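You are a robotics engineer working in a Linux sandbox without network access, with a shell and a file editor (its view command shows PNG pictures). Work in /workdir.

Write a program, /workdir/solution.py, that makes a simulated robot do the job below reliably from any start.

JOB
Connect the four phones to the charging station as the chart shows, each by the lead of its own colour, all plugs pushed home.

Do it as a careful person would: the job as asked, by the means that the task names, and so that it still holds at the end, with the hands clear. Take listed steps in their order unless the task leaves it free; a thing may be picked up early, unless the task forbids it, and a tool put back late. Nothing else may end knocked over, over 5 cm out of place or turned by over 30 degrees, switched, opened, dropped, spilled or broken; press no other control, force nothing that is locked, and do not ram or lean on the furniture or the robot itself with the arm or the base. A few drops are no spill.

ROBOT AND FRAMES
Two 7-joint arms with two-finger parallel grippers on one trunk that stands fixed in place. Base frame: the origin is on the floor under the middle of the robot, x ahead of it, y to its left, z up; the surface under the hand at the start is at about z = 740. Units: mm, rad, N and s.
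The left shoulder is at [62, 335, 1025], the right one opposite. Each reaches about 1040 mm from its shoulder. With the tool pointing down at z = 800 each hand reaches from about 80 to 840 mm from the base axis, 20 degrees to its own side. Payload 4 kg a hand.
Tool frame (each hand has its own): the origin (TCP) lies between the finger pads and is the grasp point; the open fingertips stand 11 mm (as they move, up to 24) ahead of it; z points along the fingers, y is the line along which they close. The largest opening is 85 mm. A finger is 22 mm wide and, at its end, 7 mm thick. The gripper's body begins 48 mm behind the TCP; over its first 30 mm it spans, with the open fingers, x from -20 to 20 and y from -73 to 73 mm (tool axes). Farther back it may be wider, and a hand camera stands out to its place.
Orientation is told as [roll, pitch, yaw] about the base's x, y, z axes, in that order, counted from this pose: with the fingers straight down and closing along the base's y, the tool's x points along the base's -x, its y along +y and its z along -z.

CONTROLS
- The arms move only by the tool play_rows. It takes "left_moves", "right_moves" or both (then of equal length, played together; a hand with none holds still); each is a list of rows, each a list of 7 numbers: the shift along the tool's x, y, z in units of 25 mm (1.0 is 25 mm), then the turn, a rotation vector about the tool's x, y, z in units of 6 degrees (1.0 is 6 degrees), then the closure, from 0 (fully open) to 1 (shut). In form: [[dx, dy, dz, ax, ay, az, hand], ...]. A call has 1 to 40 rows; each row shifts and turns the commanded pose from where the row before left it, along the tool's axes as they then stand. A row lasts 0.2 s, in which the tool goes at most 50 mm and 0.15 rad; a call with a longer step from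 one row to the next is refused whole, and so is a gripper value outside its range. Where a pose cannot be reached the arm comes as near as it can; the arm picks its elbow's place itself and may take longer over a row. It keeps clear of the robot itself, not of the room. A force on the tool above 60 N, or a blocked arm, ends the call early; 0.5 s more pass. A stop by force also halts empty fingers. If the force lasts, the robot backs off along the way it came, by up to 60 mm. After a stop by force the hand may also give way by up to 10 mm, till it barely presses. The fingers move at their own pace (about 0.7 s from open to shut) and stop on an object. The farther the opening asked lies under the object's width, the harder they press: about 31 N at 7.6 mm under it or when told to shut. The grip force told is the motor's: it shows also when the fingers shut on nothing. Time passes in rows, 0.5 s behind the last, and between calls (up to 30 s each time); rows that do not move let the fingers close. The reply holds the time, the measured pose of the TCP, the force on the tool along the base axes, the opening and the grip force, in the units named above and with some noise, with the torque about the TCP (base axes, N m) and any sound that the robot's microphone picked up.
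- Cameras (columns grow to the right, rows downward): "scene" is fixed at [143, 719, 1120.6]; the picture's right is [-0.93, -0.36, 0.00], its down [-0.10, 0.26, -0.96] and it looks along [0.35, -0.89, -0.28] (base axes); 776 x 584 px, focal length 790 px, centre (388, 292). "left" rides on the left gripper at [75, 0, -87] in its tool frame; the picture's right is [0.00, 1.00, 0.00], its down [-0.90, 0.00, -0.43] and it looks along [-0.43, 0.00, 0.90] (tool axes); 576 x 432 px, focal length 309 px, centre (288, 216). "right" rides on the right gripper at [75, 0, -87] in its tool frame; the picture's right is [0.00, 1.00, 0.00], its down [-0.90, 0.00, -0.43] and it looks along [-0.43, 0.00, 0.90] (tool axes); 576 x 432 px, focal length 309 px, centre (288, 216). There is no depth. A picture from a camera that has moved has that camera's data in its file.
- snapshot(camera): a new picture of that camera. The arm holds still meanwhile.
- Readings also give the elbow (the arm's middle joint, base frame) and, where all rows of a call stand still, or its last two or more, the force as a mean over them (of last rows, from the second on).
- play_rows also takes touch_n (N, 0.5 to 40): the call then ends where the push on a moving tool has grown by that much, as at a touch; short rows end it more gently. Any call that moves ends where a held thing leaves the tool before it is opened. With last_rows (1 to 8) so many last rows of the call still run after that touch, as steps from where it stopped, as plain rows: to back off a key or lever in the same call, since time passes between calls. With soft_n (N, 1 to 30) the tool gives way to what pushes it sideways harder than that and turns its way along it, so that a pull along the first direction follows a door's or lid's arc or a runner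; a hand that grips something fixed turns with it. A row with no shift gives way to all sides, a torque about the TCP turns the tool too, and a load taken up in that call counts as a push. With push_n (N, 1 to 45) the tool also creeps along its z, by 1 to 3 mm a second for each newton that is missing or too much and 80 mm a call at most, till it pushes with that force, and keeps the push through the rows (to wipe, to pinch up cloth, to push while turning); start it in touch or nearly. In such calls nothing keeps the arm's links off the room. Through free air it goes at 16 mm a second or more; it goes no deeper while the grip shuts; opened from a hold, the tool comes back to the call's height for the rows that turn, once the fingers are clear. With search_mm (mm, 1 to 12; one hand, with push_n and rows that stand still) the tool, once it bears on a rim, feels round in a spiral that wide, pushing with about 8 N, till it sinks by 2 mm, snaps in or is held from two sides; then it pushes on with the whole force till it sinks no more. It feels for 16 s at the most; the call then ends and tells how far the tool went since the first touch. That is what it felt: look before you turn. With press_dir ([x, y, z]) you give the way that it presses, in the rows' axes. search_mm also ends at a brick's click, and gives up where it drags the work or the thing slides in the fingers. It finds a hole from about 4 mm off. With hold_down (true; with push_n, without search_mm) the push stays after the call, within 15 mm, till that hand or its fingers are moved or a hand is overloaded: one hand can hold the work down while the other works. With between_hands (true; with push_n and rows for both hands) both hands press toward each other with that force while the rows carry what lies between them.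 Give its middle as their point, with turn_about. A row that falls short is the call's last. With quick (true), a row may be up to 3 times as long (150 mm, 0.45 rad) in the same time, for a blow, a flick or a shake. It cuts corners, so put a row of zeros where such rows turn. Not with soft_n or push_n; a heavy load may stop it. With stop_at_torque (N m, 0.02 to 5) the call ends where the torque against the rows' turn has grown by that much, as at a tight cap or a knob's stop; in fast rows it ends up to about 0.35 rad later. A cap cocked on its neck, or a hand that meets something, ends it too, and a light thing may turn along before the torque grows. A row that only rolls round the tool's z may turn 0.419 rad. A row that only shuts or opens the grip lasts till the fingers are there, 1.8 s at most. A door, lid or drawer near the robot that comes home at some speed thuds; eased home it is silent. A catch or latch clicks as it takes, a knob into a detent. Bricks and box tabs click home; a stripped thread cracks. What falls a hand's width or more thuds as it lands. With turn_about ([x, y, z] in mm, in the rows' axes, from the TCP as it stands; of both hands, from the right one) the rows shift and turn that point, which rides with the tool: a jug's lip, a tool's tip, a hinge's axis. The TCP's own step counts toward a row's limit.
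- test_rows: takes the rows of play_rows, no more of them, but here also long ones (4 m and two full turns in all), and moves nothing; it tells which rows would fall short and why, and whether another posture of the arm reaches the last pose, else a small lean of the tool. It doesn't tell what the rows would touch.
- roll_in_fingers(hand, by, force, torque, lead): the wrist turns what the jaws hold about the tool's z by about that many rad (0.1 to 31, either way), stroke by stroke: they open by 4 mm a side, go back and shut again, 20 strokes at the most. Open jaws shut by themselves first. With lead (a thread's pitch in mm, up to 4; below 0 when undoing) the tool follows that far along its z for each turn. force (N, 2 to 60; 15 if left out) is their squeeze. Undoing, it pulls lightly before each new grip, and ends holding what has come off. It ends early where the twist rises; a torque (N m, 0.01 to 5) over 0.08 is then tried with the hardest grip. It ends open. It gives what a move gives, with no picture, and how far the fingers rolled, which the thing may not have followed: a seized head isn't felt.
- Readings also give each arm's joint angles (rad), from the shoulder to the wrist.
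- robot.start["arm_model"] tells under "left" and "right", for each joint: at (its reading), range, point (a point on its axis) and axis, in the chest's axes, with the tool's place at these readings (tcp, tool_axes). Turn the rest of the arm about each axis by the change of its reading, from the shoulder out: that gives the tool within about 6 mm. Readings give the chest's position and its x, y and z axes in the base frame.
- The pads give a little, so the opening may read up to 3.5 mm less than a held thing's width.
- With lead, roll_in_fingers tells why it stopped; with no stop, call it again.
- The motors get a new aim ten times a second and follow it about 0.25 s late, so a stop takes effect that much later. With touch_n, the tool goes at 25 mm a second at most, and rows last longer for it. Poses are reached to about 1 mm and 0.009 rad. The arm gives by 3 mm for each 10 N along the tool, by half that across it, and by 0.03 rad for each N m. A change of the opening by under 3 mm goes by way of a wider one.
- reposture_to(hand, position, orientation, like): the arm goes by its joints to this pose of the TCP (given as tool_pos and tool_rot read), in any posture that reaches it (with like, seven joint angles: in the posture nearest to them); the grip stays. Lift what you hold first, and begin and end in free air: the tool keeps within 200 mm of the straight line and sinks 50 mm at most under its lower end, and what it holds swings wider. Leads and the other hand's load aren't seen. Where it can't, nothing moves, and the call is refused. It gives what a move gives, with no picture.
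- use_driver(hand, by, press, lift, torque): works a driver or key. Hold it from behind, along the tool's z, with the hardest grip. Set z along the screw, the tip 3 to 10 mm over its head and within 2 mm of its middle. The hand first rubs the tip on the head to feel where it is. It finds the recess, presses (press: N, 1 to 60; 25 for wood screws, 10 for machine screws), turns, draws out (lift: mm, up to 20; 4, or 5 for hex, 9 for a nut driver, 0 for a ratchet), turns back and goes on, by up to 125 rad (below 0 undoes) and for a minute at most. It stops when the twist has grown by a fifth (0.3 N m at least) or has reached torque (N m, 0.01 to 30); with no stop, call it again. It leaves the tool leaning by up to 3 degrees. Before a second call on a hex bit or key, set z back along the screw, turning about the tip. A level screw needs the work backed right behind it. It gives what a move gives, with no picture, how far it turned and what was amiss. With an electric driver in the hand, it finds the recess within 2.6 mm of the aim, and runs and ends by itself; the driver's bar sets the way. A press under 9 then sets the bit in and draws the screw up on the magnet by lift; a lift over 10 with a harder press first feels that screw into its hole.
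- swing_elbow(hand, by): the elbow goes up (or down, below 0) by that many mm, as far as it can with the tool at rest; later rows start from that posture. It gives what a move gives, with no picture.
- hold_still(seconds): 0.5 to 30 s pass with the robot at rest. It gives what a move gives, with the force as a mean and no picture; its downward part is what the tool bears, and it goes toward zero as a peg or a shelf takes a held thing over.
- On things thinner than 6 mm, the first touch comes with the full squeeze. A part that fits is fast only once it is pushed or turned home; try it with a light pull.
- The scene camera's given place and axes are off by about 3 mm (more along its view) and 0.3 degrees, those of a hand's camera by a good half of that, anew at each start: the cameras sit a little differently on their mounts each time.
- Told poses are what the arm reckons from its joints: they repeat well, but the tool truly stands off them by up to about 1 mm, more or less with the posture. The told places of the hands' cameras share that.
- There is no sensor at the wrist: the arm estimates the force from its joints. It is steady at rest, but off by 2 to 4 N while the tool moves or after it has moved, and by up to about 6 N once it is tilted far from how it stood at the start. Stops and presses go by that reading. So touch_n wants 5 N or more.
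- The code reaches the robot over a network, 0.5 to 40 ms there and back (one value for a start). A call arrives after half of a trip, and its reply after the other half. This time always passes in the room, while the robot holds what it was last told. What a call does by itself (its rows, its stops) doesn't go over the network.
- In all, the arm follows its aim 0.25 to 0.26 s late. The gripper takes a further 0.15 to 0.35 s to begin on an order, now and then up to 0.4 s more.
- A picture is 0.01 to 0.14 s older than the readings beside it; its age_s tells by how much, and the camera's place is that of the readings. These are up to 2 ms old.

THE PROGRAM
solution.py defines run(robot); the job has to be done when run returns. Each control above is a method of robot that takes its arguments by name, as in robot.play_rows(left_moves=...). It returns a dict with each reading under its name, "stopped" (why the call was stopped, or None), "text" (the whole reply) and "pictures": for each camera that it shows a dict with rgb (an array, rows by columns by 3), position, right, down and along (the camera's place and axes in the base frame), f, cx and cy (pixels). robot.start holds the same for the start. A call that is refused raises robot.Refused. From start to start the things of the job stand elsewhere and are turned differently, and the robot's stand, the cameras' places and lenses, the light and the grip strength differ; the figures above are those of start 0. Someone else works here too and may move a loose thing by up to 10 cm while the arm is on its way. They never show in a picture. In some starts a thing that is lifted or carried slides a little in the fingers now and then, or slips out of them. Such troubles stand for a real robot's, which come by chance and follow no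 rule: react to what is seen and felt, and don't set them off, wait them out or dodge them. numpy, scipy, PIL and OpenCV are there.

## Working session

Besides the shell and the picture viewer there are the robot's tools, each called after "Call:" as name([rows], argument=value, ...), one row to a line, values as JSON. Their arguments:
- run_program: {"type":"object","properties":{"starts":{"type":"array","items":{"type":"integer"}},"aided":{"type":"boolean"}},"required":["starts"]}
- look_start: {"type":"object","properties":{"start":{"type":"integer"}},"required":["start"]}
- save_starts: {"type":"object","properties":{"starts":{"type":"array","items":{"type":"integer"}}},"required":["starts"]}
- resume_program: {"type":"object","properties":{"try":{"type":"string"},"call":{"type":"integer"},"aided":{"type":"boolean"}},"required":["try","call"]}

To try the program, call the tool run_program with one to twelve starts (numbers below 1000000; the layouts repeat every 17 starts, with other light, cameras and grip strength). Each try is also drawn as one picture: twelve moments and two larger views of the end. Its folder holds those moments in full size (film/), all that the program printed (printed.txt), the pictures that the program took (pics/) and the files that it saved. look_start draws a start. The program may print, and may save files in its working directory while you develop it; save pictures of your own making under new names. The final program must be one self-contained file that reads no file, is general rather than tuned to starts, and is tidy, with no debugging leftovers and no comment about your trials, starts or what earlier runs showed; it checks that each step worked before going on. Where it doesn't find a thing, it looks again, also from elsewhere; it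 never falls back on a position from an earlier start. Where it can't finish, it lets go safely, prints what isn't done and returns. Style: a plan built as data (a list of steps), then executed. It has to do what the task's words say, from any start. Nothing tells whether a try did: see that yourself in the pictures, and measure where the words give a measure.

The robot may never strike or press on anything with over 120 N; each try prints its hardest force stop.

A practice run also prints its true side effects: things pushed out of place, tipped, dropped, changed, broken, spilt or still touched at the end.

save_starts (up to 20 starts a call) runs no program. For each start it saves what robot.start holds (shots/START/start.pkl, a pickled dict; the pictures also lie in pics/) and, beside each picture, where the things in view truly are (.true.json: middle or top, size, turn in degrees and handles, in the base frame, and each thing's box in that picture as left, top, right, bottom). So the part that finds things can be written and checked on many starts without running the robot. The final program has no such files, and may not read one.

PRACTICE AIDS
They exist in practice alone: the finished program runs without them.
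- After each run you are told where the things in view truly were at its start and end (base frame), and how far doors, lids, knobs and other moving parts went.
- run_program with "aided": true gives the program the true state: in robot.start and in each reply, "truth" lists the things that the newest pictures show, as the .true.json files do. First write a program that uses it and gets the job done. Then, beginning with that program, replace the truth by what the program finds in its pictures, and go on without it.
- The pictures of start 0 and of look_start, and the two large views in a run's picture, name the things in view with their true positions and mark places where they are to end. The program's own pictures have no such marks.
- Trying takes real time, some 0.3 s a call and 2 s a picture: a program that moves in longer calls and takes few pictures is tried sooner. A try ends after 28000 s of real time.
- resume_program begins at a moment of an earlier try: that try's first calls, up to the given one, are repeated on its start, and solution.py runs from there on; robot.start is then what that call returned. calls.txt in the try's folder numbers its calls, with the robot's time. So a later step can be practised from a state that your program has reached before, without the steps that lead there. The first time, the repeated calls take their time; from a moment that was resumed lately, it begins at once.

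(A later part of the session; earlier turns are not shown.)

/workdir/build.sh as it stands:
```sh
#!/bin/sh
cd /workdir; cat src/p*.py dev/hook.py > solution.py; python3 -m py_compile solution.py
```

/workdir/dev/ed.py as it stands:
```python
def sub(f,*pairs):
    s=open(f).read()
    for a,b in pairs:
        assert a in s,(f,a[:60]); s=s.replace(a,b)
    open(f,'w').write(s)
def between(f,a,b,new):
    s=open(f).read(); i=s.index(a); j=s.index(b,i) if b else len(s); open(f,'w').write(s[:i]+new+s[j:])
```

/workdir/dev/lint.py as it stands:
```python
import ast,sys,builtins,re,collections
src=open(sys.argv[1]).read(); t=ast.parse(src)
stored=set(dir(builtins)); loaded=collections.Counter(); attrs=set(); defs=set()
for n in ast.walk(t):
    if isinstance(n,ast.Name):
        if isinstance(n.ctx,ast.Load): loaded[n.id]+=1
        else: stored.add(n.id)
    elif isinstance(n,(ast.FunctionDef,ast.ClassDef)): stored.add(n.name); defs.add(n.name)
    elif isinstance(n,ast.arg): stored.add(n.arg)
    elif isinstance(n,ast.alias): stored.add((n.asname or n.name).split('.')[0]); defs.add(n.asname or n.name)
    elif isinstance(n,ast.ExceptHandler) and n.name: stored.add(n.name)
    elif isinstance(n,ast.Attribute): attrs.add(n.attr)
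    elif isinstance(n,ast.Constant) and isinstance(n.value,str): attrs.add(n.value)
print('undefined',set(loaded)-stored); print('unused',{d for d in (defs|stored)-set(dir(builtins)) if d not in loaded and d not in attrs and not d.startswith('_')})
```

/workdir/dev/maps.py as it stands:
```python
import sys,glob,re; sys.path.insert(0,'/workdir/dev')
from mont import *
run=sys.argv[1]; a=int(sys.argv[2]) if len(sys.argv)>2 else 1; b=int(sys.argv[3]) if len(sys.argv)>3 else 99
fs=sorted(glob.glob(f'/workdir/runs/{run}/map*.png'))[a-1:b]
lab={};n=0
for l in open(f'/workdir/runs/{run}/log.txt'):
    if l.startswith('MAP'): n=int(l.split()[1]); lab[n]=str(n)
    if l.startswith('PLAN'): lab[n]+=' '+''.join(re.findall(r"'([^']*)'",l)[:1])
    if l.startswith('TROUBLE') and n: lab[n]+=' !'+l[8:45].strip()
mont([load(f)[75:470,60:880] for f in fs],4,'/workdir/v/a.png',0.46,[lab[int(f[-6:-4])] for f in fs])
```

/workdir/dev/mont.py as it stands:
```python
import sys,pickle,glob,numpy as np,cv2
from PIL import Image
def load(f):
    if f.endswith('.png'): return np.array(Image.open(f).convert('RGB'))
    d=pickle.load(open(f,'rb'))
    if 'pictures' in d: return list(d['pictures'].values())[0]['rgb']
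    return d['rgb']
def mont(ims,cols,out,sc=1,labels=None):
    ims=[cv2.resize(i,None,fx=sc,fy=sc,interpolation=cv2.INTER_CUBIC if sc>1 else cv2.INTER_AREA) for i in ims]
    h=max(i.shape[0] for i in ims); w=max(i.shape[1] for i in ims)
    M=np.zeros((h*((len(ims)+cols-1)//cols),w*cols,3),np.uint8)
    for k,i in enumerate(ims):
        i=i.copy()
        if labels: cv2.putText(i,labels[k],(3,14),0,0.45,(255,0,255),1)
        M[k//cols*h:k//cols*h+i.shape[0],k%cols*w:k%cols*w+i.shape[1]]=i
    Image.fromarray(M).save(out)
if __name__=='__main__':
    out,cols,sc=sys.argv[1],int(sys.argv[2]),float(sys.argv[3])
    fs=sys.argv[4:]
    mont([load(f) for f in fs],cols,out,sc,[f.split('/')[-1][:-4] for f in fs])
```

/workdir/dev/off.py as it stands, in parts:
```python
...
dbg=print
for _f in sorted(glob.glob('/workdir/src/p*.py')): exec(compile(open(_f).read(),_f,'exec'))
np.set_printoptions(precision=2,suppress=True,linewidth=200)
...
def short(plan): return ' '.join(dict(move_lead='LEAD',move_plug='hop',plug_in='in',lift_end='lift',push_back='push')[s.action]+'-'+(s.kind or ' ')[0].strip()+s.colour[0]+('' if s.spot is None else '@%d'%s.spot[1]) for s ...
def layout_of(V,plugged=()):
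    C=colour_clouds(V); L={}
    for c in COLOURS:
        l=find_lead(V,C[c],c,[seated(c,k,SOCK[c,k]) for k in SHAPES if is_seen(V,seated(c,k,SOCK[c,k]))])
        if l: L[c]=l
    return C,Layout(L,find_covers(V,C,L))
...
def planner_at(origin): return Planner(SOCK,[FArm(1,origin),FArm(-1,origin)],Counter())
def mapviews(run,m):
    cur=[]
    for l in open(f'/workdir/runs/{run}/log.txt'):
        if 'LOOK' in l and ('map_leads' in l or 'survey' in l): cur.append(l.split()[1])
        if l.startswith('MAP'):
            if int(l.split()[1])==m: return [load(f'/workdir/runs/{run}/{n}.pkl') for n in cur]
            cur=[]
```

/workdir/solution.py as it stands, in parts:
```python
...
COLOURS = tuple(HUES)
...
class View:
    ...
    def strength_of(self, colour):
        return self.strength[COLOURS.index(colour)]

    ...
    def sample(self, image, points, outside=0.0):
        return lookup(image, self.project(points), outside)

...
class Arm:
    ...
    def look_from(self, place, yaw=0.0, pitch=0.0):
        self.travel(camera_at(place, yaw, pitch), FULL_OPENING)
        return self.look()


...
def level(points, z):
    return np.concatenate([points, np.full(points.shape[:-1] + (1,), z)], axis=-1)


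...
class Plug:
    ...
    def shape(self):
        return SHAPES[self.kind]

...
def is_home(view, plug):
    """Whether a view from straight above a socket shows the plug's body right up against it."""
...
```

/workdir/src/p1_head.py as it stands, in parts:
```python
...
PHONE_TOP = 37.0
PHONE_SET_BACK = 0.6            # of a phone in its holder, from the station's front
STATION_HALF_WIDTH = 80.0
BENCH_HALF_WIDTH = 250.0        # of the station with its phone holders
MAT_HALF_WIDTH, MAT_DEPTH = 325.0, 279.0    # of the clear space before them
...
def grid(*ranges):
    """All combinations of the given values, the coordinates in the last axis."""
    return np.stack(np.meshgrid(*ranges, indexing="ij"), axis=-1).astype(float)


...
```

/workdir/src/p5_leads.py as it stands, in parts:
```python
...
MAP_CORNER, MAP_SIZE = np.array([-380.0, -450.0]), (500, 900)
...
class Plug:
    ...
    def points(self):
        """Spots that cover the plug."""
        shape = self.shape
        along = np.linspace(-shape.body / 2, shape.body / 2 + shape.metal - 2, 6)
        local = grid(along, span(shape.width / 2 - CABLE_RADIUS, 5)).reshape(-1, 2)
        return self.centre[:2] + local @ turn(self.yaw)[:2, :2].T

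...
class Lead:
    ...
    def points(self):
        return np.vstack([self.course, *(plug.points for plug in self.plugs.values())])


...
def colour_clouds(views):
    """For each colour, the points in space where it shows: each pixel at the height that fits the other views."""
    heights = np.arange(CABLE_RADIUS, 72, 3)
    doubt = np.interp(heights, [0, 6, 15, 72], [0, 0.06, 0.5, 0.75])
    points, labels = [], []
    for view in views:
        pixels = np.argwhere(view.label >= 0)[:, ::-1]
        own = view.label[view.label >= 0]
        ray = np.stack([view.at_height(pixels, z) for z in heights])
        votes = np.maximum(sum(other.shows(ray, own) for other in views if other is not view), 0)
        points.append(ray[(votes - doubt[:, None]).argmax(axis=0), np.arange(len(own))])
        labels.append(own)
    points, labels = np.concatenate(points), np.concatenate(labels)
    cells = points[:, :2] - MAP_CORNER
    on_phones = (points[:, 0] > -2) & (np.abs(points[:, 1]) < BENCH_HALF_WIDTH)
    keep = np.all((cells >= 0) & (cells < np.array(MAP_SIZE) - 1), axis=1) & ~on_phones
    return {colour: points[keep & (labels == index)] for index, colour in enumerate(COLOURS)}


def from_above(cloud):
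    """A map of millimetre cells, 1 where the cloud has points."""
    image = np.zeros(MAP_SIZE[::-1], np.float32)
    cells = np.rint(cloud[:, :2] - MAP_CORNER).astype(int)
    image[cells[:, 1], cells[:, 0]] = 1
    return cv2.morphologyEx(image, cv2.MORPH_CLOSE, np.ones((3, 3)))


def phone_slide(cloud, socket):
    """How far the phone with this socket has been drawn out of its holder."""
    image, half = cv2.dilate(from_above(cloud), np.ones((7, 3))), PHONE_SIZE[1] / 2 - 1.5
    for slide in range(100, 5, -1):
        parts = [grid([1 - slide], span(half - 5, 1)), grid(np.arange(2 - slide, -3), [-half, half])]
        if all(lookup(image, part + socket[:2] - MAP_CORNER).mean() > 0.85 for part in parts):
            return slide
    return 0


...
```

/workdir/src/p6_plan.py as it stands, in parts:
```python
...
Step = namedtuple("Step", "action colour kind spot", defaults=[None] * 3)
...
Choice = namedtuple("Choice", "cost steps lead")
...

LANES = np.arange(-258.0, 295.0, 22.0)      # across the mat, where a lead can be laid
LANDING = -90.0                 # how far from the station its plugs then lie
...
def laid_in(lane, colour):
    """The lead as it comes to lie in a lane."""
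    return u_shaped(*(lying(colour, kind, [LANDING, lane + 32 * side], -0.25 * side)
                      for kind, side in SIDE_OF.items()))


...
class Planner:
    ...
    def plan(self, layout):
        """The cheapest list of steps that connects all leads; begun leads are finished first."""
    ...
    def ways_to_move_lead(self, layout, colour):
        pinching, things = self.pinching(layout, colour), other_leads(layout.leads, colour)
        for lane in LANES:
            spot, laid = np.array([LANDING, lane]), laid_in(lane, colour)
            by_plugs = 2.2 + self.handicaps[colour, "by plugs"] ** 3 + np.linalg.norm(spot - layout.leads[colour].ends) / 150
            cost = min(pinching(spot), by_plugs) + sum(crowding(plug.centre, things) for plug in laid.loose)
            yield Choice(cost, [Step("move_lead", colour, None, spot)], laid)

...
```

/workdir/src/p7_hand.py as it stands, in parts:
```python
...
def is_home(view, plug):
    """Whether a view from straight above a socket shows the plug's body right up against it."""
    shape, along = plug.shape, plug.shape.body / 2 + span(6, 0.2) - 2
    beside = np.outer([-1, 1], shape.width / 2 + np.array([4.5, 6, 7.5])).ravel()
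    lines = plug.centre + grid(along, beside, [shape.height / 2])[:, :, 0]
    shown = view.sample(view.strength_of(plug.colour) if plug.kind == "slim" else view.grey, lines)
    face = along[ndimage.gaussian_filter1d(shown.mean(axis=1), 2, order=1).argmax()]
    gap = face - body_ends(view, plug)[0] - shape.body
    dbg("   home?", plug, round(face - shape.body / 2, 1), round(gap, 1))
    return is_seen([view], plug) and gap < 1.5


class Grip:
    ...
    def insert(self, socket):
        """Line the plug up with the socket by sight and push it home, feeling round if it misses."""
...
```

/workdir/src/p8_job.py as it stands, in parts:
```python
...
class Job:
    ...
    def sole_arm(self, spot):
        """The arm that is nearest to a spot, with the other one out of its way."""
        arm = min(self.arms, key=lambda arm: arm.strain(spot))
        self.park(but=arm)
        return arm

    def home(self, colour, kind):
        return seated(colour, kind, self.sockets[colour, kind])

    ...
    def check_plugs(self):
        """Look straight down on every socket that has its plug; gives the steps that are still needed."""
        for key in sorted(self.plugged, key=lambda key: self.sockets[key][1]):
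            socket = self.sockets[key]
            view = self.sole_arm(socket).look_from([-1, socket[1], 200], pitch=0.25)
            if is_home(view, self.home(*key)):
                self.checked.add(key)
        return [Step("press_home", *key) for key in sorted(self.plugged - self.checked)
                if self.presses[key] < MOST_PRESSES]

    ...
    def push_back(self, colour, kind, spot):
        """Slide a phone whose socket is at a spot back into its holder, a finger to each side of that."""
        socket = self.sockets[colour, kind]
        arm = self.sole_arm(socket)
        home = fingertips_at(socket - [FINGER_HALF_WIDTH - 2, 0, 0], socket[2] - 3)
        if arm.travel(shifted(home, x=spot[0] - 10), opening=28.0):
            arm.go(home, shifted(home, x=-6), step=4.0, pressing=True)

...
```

View /workdir/v/a.png

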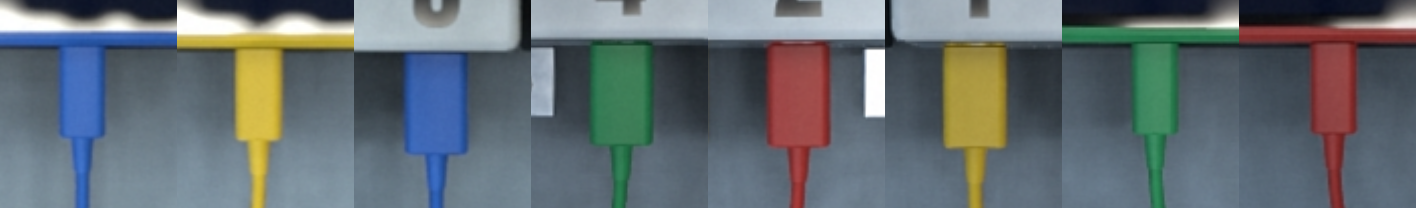

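```bash
cd /workdir/dev; python3 - <<'EOF'
from ed import *
S='/workdir/src/'
sub(S+'p1_head.py',("STATION_HALF_WIDTH = 80.0\n","STATION_TOP = 66.0\nSTATION_HALF_WIDTH = 80.0\n"))
sub(S+'p7_hand.py',("""    lines = plug.centre + grid(along, beside, [shape.height / 2])[:, :, 0]
    shown = view.sample(view.strength_of(plug.colour) if plug.kind == "slim" else view.grey, lines)
""","""    image, top = (view.strength_of(plug.colour), PHONE_TOP) if plug.kind == "slim" else (view.grey, STATION_TOP)
    shown = view.sample(image, level(plug.centre[:2] + grid(along, beside), top))
"""))
sub(S+'p8_job.py',("look_from([-1, socket[1], 200]","look_from([2, socket[1], 200]"))
sub(S+'p6_plan.py',("""            yield Choice(cost, [Step("move_lead", colour, None, spot)], laid)""","""            yield Choice(cost + self.handicaps[colour, lane], [Step("move_lead", colour, None, spot)], laid)"""))
EOF
cd ..; sh build.sh; python3 dev/lint.py solution.py
```

```text
undefined set()
unused {'run'}
```

Call:
run_program(starts=[23,27,19,24,21], aided=true)

```text
start 23: the program ran to its end; ended at 956 s after 614 calls; force stops 0; side effects: none; picture: runs/019_start23/film.png
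truly, at the start (base frame, mm): red lead middle [311.0, 89.0, 744.0]; wide red plug middle [407.0, 160.0, 744.0], turned -78.0 degrees; slim red plug middle [426.0, 62.0, 744.0], turned -80.0 degrees; green lead middle [322.0, 247.0, 743.0]; wide green plug middle [397.0, 341.0, 744.0], turned -62.0 degrees; slim green plug middle [439.0, 250.0, 743.0], turned -66.0 degrees; yellow lead middle [316.0, -8.0, 743.0]; wide yellow plug middle [434.0, -16.0, 744.0], turned -117.0 degrees; slim yellow plug middle [387.0, -104.0, 743.0], turned -119.0 degrees; blue lead middle [337.0, 145.0, 743.0]; wide blue plug middle [434.0, 204.0, 745.0], turned -86.0 degrees; slim blue plug middle [453.0, 107.0, 743.0], turned -84.0 degrees; red cased phone middle [596.0, 293.0, 771.0], turned -90.0 degrees; blue cased phone middle [596.0, -123.0, 771.0], turned -90.0 degrees; return label middle [518.0, -305.0, 815.0], turned -90.0 degrees; yellow cased phone middle [596.0, -43.0, 771.0], turned -90.0 degrees
truly, at the end (base frame, mm): red lead middle [436.0, 206.0, 761.0]; wide red plug middle [516.0, 117.0, 774.0], turned -90.0 degrees; slim red plug middle [517.0, 293.0, 771.0], turned -90.0 degrees; green lead middle [426.0, 136.0, 769.0]; wide green plug middle [517.0, 53.0, 774.0], turned -90.0 degrees; slim green plug middle [517.0, 213.0, 771.0], turned -90.0 degrees; yellow lead middle [418.0, 51.0, 758.0]; wide yellow plug middle [517.0, 149.0, 774.0], turned -90.0 degrees; slim yellow plug middle [517.0, -43.0, 771.0], turned -90.0 degrees; blue lead middle [414.0, -51.0, 754.0]; wide blue plug middle [517.0, 21.0, 774.0], turned -90.0 degrees; slim blue plug middle [517.0, -123.0, 771.0], turned -90.0 degrees; return label middle [518.0, -305.0, 815.0], turned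 -90.0 degrees; teal mailer left back ear middle [474.0, -526.0, 741.0], turned to 0.0 degrees (shut 90.0, open 0.0); teal mailer left wall top middle [397.0, -481.0, 741.0], turned to -0.0 degrees (shut 90.0, open 0.0); teal mailer left inner wall middle [397.0, -450.0, 741.0], turned to -0.0 degrees (shut 90.0, open 0.0)
truly, parts that move: teal mailer left inner wall turns from 90 (shut) to 0 (open) degrees: -0 at the start, -0 to -0 on the way, -0 at the end; teal mailer left back ear turns from 90 (shut) to 0 (open) degrees: 0 at the start, 0 to 0 on the way, 0 at the end; teal mailer left wall top turns from 90 (shut) to 0 (open) degrees: -0 at the start, -0 to -0 on the way, -0 at the end
chart: red to port 2, green to port 4, yellow to port 1, blue to port 5
done: all plugs are home
END 8 maps 19

start 27: the program ran to its end; ended at 671 s after 437 calls; force stops 0; side effects: none; picture: runs/019_start27/film.png
truly, at the start (base frame, mm): red lead middle [424.0, -123.0, 742.0]; wide red plug middle [509.0, -41.0, 744.0], turned -71.0 degrees; slim red plug middle [542.0, -135.0, 743.0], turned -71.0 degrees; green lead middle [488.0, 242.0, 742.0]; wide green plug middle [604.0, 269.0, 744.0], turned -102.0 degrees; slim green plug middle [583.0, 171.0, 743.0], turned -102.0 degrees; yellow lead middle [462.0, -293.0, 742.0]; wide yellow plug middle [533.0, -216.0, 744.0], turned -55.0 degrees; slim yellow plug middle [590.0, -299.0, 743.0], turned -55.0 degrees; blue lead middle [478.0, 130.0, 742.0]; wide blue plug middle [597.0, 130.0, 744.0], turned -115.0 degrees; slim blue plug middle [555.0, 39.0, 743.0], turned -115.0 degrees; return label middle [618.0, -405.0, 815.0], turned -90.0 degrees; slim charger middle [470.0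, -355.0, 748.0], turned 0.0 degrees; red cased phone middle [696.0, 193.0, 771.0], turned -90.0 degrees; blue cased phone middle [696.0, -223.0, 771.0], turned -90.0 degrees
truly, at the end (base frame, mm): red lead middle [536.0, 99.0, 762.0]; wide red plug middle [617.0, 17.0, 774.0], turned -90.0 degrees; slim red plug middle [617.0, 193.0, 771.0], turned -90.0 degrees; green lead middle [525.0, 35.0, 769.0]; wide green plug middle [617.0, -47.0, 774.0], turned -90.0 degrees; slim green plug middle [617.0, 113.0, 771.0], turned -90.0 degrees; yellow lead middle [521.0, -32.0, 755.0]; wide yellow plug middle [617.0, 49.0, 774.0], turned -90.0 degrees; slim yellow plug middle [617.0, -143.0, 771.0], turned -90.0 degrees; blue lead middle [514.0, -150.0, 755.0]; wide blue plug middle [617.0, -78.0, 774.0], turned -90.0 degrees; slim blue plug middle [618.0, -222.0, 771.0], turned -90.0 degrees; return label middle [618.0, -405.0, 815.0], turned -90.0 degrees; foam-packed phone middle [470.0, -445.0, 748.0], turned 0.0 degrees; teal mailer left inner wall middle [497.0, -549.0, 741.0], turned to -0.0 degrees (shut 90.0, open 0.0); slim charger middle [470.0, -356.0, 748.0], turned 3.0 degrees
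truly, parts that move: teal mailer left inner wall turns from 90 (shut) to 0 (open) degrees: -0 at the start, -0 to -0 on the way, -0 at the end
chart: red to port 2, green to port 4, yellow to port 1, blue to port 5
done: all plugs are home
END 8 maps 13

start 19: the program ran to its end; ended at 777 s after 498 calls; force stops 0; side effects: none; picture: runs/019_start19/film.png
truly, at the start (base frame, mm): red lead middle [400.0, -102.0, 742.0]; wide red plug middle [497.0, -33.0, 744.0], turned -80.0 degrees; slim red plug middle [514.0, -132.0, 743.0], turned -80.0 degrees; green lead middle [462.0, 212.0, 742.0]; wide green plug middle [553.0, 289.0, 744.0], turned -75.0 degrees; slim green plug middle [579.0, 192.0, 743.0], turned -75.0 degrees; yellow lead middle [474.0, -188.0, 742.0]; wide yellow plug middle [601.0, -177.0, 744.0], turned -121.0 degrees; slim yellow plug middle [549.0, -263.0, 743.0], turned -121.0 degrees; blue lead middle [409.0, 82.0, 742.0]; wide blue plug middle [523.0, 114.0, 744.0], turned -99.0 degrees; slim blue plug middle [508.0, 16.0, 743.0], turned -99.0 degrees; slim charger middle [470.0, -355.0, 748.0], turned 0.0 degrees; return label middle [618.0, -405.0, 815.0], turned -90.0 degrees; foam-packed phone middle [470.0, -445.0, 748.0], turned 0.0 degrees; blue cased phone middle [696.0, -223.0, 771.0], turned -90.0 degrees
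truly, at the end (base frame, mm): red lead middle [539.0, 95.0, 757.0]; wide red plug middle [617.0, 17.0, 774.0], turned -90.0 degrees; slim red plug middle [617.0, 193.0, 771.0], turned -90.0 degrees; green lead middle [529.0, 48.0, 767.0]; wide green plug middle [617.0, -47.0, 774.0], turned -90.0 degrees; slim green plug middle [617.0, 113.0, 771.0], turned -90.0 degrees; yellow lead middle [520.0, -59.0, 760.0]; wide yellow plug middle [617.0, 49.0, 774.0], turned -90.0 degrees; slim yellow plug middle [618.0, -143.0, 771.0], turned -90.0 degrees; blue lead middle [514.0, -150.0, 755.0]; wide blue plug middle [617.0, -79.0, 774.0], turned -90.0 degrees; slim blue plug middle [618.0, -223.0, 771.0], turned -90.0 degrees; return label middle [618.0, -405.0, 815.0], turned -90.0 degrees; foam-packed phone middle [470.0, -445.0, 748.0], turned 0.0 degrees; teal mailer left inner wall middle [497.0, -549.0, 741.0], turned to -0.0 degrees (shut 90.0, open 0.0); slim charger middle [470.0, -355.0, 748.0], turned 0.0 degrees
truly, parts that move: teal mailer left inner wall turns from 90 (shut) to 0 (open) degrees: -0 at the start, -0 to -0 on the way, -0 at the end
chart: red to port 2, green to port 4, yellow to port 1, blue to port 5
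done: all plugs are home
END 8 maps 15

start 24: the program ran to its end; ended at 867 s after 556 calls; force stops 0; side effects: none; picture: runs/019_start24/film.png
truly, at the start (base frame, mm): red lead middle [360.0, -5.0, 742.0]; wide red plug middle [483.0, -2.0, 744.0], turned -108.0 degrees; slim red plug middle [437.0, -90.0, 743.0], turned -116.0 degrees; green lead middle [302.0, 121.0, 740.0]; wide green plug middle [400.0, 196.0, 744.0], turned -77.0 degrees; slim green plug middle [416.0, 83.0, 744.0], turned -81.0 degrees; yellow lead middle [406.0, -100.0, 743.0]; wide yellow plug middle [522.0, -78.0, 744.0], turned -104.0 degrees; slim yellow plug middle [499.0, -175.0, 743.0], turned -104.0 degrees; blue lead middle [429.0, 93.0, 742.0]; wide blue plug middle [519.0, 172.0, 744.0], turned -72.0 degrees; slim blue plug middle [545.0, 76.0, 743.0], turned -75.0 degrees; return label middle [568.0, -355.0, 815.0], turned -90.0 degrees; blue cased phone middle [646.0, -173.0, 771.0], turned -90.0 degrees; slim charger middle [420.0, -305.0, 748.0], turned 0.0 degrees; label feeder middle [616.0, -355.0, 777.0], turned -90.0 degrees
truly, at the end (base frame, mm): red lead middle [491.0, 148.0, 757.0]; wide red plug middle [567.0, 67.0, 774.0], turned -90.0 degrees; slim red plug middle [567.0, 244.0, 771.0], turned -90.0 degrees; green lead middle [474.0, 95.0, 775.0]; wide green plug middle [567.0, 3.0, 774.0], turned -90.0 degrees; slim green plug middle [567.0, 163.0, 771.0], turned -90.0 degrees; yellow lead middle [469.0, 3.0, 754.0]; wide yellow plug middle [567.0, 99.0, 774.0], turned -90.0 degrees; slim yellow plug middle [568.0, -92.0, 771.0], turned -90.0 degrees; blue lead middle [464.0, -101.0, 755.0]; wide blue plug middle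 [567.0, -29.0, 774.0], turned -90.0 degrees; slim blue plug middle [567.0, -173.0, 771.0], turned -90.0 degrees; return label middle [568.0, -355.0, 815.0], turned -90.0 degrees; teal mailer left inner wall middle [447.0, -500.0, 741.0], turned to -0.0 degrees (shut 90.0, open 0.0); foam-packed phone middle [420.0, -395.0, 748.0], turned 0.0 degrees; teal mailer left wall top middle [447.0, -531.0, 741.0], turned to -0.0 degrees (shut 90.0, open 0.0)
truly, parts that move: teal mailer left inner wall turns from 90 (shut) to 0 (open) degrees: -0 at the start, -0 to -0 on the way, -0 at the end; teal mailer left wall top turns from 90 (shut) to 0 (open) degrees: -0 at the start, -0 to -0 on the way, -0 at the end
chart: red to port 2, green to port 4, yellow to port 1, blue to port 5
done: all plugs are home
END 8 maps 17

start 21: the program ran to its end; ended at 650 s after 437 calls; force stops 0; side effects: none; picture: runs/019_start21/film.png
truly, at the start (base frame, mm): red lead middle [377.0, 19.0, 744.0]; wide red plug middle [477.0, 96.0, 744.0], turned -87.0 degrees; slim red plug middle [481.0, -4.0, 743.0], turned -87.0 degrees; green lead middle [329.0, 271.0, 742.0]; wide green plug middle [448.0, 277.0, 744.0], turned -112.0 degrees; slim green plug middle [410.0, 185.0, 743.0], turned -112.0 degrees; yellow lead middle [316.0, -61.0, 741.0]; wide yellow plug middle [423.0, -9.0, 744.0], turned -89.0 degrees; slim yellow plug middle [425.0, -109.0, 743.0], turned -89.0 degrees; blue lead middle [436.0, 68.0, 746.0]; wide blue plug middle [540.0, 88.0, 744.0], turned -94.0 degrees; slim blue plug middle [533.0, -12.0, 744.0], turned -94.0 degrees; return label middle [568.0, -355.0, 815.0], turned -90.0 degrees; blue cased phone middle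 [646.0, -173.0, 771.0], turned -90.0 degrees; yellow cased phone middle [646.0, -93.0, 771.0], turned -90.0 degrees; slim charger middle [420.0, -305.0, 748.0], turned 0.0 degrees
truly, at the end (base frame, mm): red lead middle [480.0, 141.0, 770.0]; wide red plug middle [567.0, 67.0, 774.0], turned -90.0 degrees; slim red plug middle [567.0, 243.0, 771.0], turned -90.0 degrees; green lead middle [477.0, 87.0, 768.0]; wide green plug middle [566.0, 3.0, 774.0], turned -91.0 degrees; slim green plug middle [567.0, 163.0, 771.0], turned -90.0 degrees; yellow lead middle [468.0, 3.0, 756.0]; wide yellow plug middle [567.0, 99.0, 774.0], turned -90.0 degrees; slim yellow plug middle [567.0, -93.0, 771.0], turned -90.0 degrees; blue lead middle [467.0, -83.0, 760.0]; wide blue plug middle [566.0, -29.0, 774.0], turned -90.0 degrees; slim blue plug middle [567.0, -173.0, 771.0], turned -90.0 degrees; return label middle [568.0, -355.0, 815.0], turned -90.0 degrees; teal mailer left inner wall middle [447.0, -500.0, 741.0], turned to -0.0 degrees (shut 90.0, open 0.0); foam-packed phone middle [420.0, -395.0, 748.0], turned 0.0 degrees; teal mailer left wall top middle [447.0, -532.0, 741.0], turned to -0.0 degrees (shut 90.0, open 0.0)
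truly, parts that move: teal mailer left inner wall turns from 90 (shut) to 0 (open) degrees: -0 at the start, -0 to -0 on the way, -0 at the end; teal mailer left wall top turns from 90 (shut) to 0 (open) degrees: -0 at the start, -0 to -0 on the way, -0 at the end
chart: red to port 2, green to port 4, yellow to port 1, blue to port 5
done: all plugs are home
END 8 maps 13
```

```bash
cd /workdir; cp -r src old/src_019; cat > dev/sm.py <<'EOF'
import sys,glob,re,numpy as np
for d in sorted(glob.glob(f'/workdir/runs/{sys.argv[1]}*')):
    out=[];gaps=[];F=0
    for l in open(d+'/log.txt'):
        if l.startswith('PLAN'): out.append(''.join(re.findall(r"'([^']*)'",l)[:1]))
        elif l.startswith('TROUBLE'): out.append('<'+l[8:].strip()+'>')
        elif 'press short' in l and 'False' in l: out.append('(P%.1f)'%float(l.split()[2]))
        elif 'NOT OK' in l: out.append('(NOK %s)'%l.split('NOT OK')[1].strip()[:40])
        elif l.startswith('   slide'):
            s=float(l.split()[1])
            if abs(s)>1.8: out.append('(slid%.1f)'%s)
            if 'None' in l: out.append('(nosock)')
        elif l.startswith('   pinch') and not 1.9<float(l.split()[-1])<3.7: out.append('(w%s)'%l.split()[-1])
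        elif 'home?' in l: gaps.append(l.split()[2][0]+l.split()[-1])
        if l.startswith('    go'):
            f=np.linalg.norm(eval(re.search(r'F (\[[^]]*\])',l).group(1))); F=max(F,f)
    print(d.split('/')[-1],' '.join(out),'| F%.0f'%F,' '.join(gaps))
EOF
python3 dev/sm.py 019; cat > dev/ends.py <<'EOF'
import sys,glob; sys.path.insert(0,'/workdir/dev')
from mont import *
ds=sorted(glob.glob(f'/workdir/runs/{sys.argv[1]}*'))
mont([load(sorted(glob.glob(d+'/map*.png'))[-1])[75:400,160:750] for d in ds],4,'/workdir/v/b.png',0.62,[d.split('/')[-1] for d in ds])
EOF
python3 dev/maps.py 019_start24
```

```text
019_start19 LEAD-b@-236 LEAD-g@292 LEAD-r@-38 in-wr in-sr in-sg in-wg LEAD-b@292 LEAD-y@-104 in-sy in-wy LEAD-b@-192 in-wb in-sb (NOK None['right hand out of reach, approache) (NOK None['right hand out of reach, approache) (NOK None['left hand out of reach, approached) (NOK None['left hand out of reach, approached)  | F23 s-1.0 s-0.8 w0.0 w0.0 w-0.6 w-0.2 s-0.8 s-0.8
019_start21 LEAD-r@-258 LEAD-b@292 in-sy in-wy LEAD-b@-104 in-sg in-wg LEAD-r@292 in-sr in-wr in-sb in-wb  | F23 s-1.0 s-0.8 w0.0 w0.4 w0.4 w0.6 s-0.6 s-0.4
019_start23 hop-wb@167 hop-sr@-109 LEAD-y@-258 LEAD-r@-60 LEAD-g@270 LEAD-b@-214 LEAD-g@292 in-wr in-sr LEAD-b@-126 LEAD-y@6 in-sb in-wb LEAD-y@-60 in-sy in-wy in-sg in-wg  | F20 s-0.8 s-0.8 w0.2 w0.0 w0.4 w0.2 s-0.6 s-0.8
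019_start24 LEAD-y@-258 hop-wg@243 LEAD-g@292 LEAD-b@270 LEAD-r@138 LEAD-r@-38 (w1.9) in-wr in-sr LEAD-y@-60 (w1.9) in-sy in-wy LEAD-b@-192 in-sg in-wg in-wb (slid1.8) in-sb  | F22 s-0.8 s-0.6 w0.4 w0.2 w0.2 w0.2 s-0.8 s-0.6
019_start27 LEAD-g@292 LEAD-b@270 in-wr in-sr LEAD-y@-60 in-sy in-wy LEAD-b@-192 in-sg in-wg in-wb in-sb (NOK None['right hand out of reach, approache) (NOK None['right hand out of reach, approache) (NOK None['left hand out of reach, approached) (NOK None['left hand out of reach, approached)  | F28 s-0.4 s-0.8 w0.4 w0.0 w-0.4 w0.0 s-0.6 s-0.6
```

View /workdir/runs/019_start21/film.png

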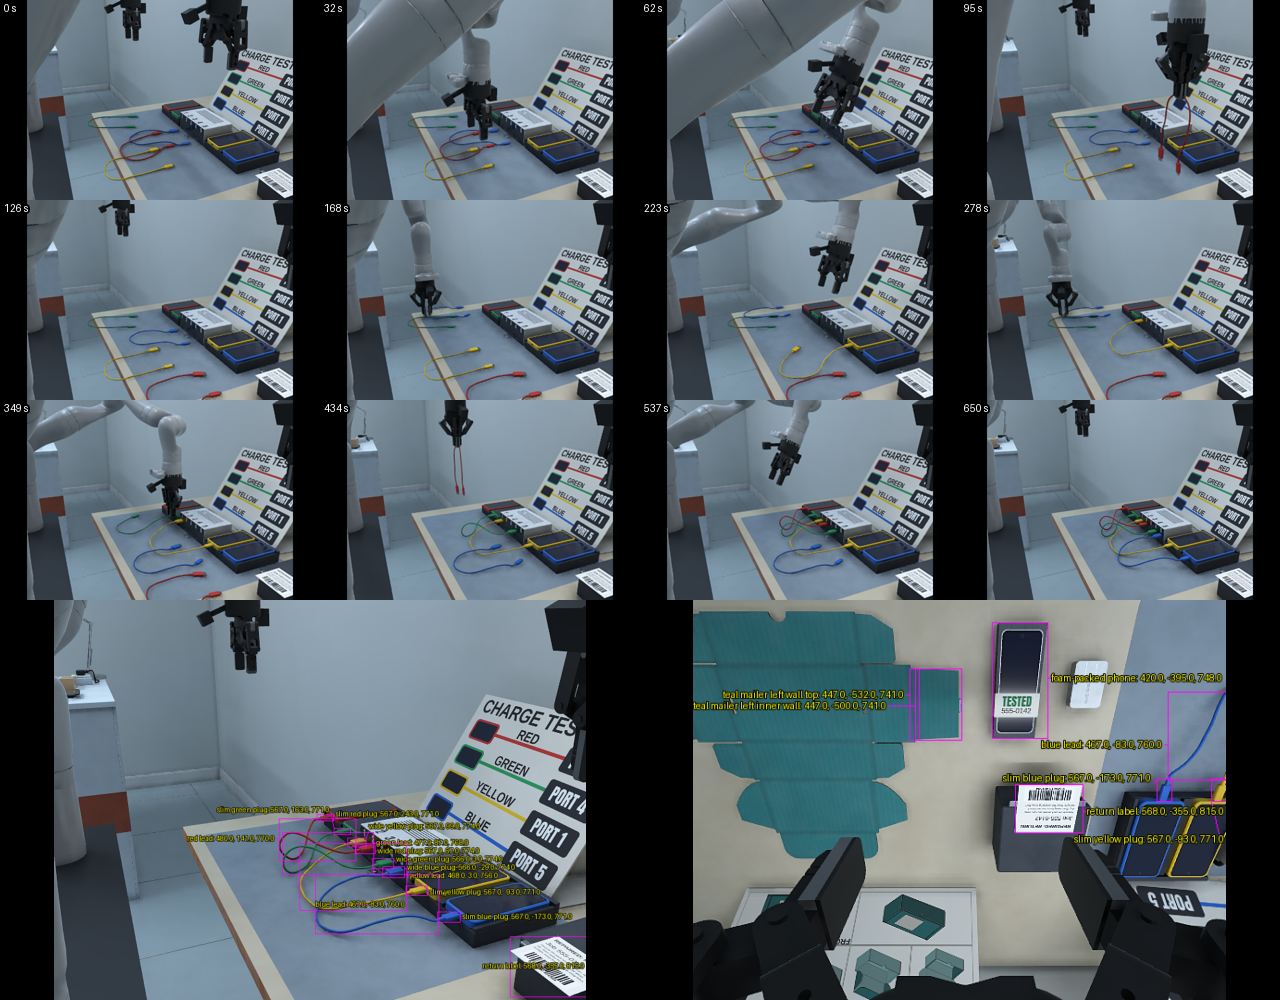

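```bash
cd /workdir/dev; python3 - <<'EOF'
from ed import *
S='/workdir/src/'
sub(S+'p8_job.py',("""            view = self.sole_arm(socket).look_from([2, socket[1], 200], pitch=0.25)
            if is_home(view, self.home(*key)):
""","""            arm = self.sole_arm(socket)
            view = arm.look_from([2, socket[1], 200], arm.sign * np.pi / 2)
            if is_home(view, self.home(*key)):
"""))
EOF
cd ..; sh build.sh; python3 dev/lint.py solution.py
```

```text
undefined set()
unused {'run'}
```

View /workdir/v/a.png

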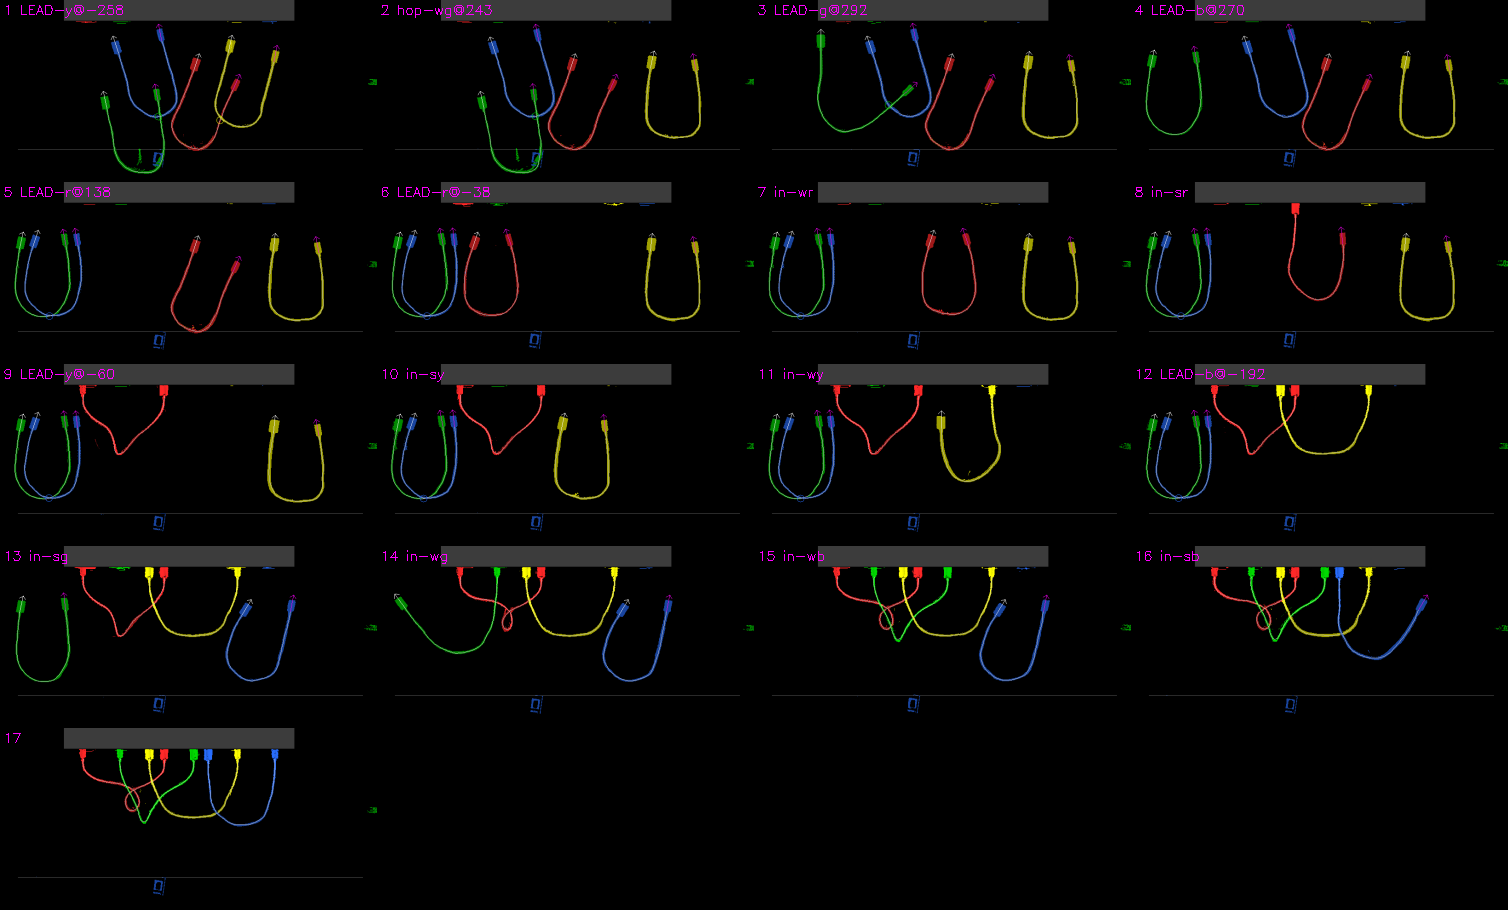

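```bash
cd /workdir/dev; python3 - <<'EOF'
from ed import *
S='/workdir/src/'
sub(S+'p6_plan.py',("np.arange(-258.0, 295.0, 22.0) ","np.arange(-250.0, 280.0, 22.0) "),("lane + 32 * side], -0.25 * side","lane + 37 * side], -0.2 * side"))
sub(S+'p5_leads.py',("{colour: points[keep & (labels == index)] for index, colour in enumerate(COLOURS)}","{colour: without_specks(points[keep & (labels == index)]) for index, colour in enumerate(COLOURS)}"),
('''def phone_slide(''','''def without_specks(cloud):
    """The cloud without lone patches that are too small to be part of a lead or a phone."""
    patches = cv2.dilate(from_above(cloud), np.ones((21, 21))).astype(np.uint8)
    _, numbers, boxes, _ = cv2.connectedComponentsWithStats(patches)
    large = boxes[:, [cv2.CC_STAT_WIDTH, cv2.CC_STAT_HEIGHT]].max(axis=1) > 75
    cells = np.rint(cloud[:, :2] - MAP_CORNER).astype(int)
    return cloud[large[numbers[cells[:, 1], cells[:, 0]]]]


def phone_slide('''))
EOF
cd ..; sh build.sh; python3 dev/lint.py solution.py; cd dev; cat > t.py <<'EOF'
from off import *
V=mapviews('019_start24',5); C,Lo=layout_of(V); print(short(planner_at((575,35,740)).plan(Lo)))
print({c:(P.min(0),P.max(0)) for c,P in C.items()}, without_specks(np.zeros((0,3))).shape)
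EOF
python3 t.py
```

```text
undefined set()
unused {'run'}
   cost 16.709607240324967 [('blue', 'green', np.int64(33))]
LEAD-r@146 LEAD-y@-52 in-sy in-wy LEAD-b@-206 LEAD-r@-30 in-wr in-sr in-sg in-wg in-wb in-sb
{'red': (array([-283.85, -132.43,    1.8 ]), array([-79.33,  18.51,  37.8 ])), 'green': (array([-249.35,  234.7 ,    1.8 ]), array([-67.54, 357.65,  10.8 ])), 'yellow': (array([-278.28, -314.08,    1.8 ]), array([-76.74,   4.05,  16.8 ])), 'blue': (array([-247.48,  211.07,    1.8 ]), array([-67.5 , 336.48,  10.8 ]))} (0, 3)
```

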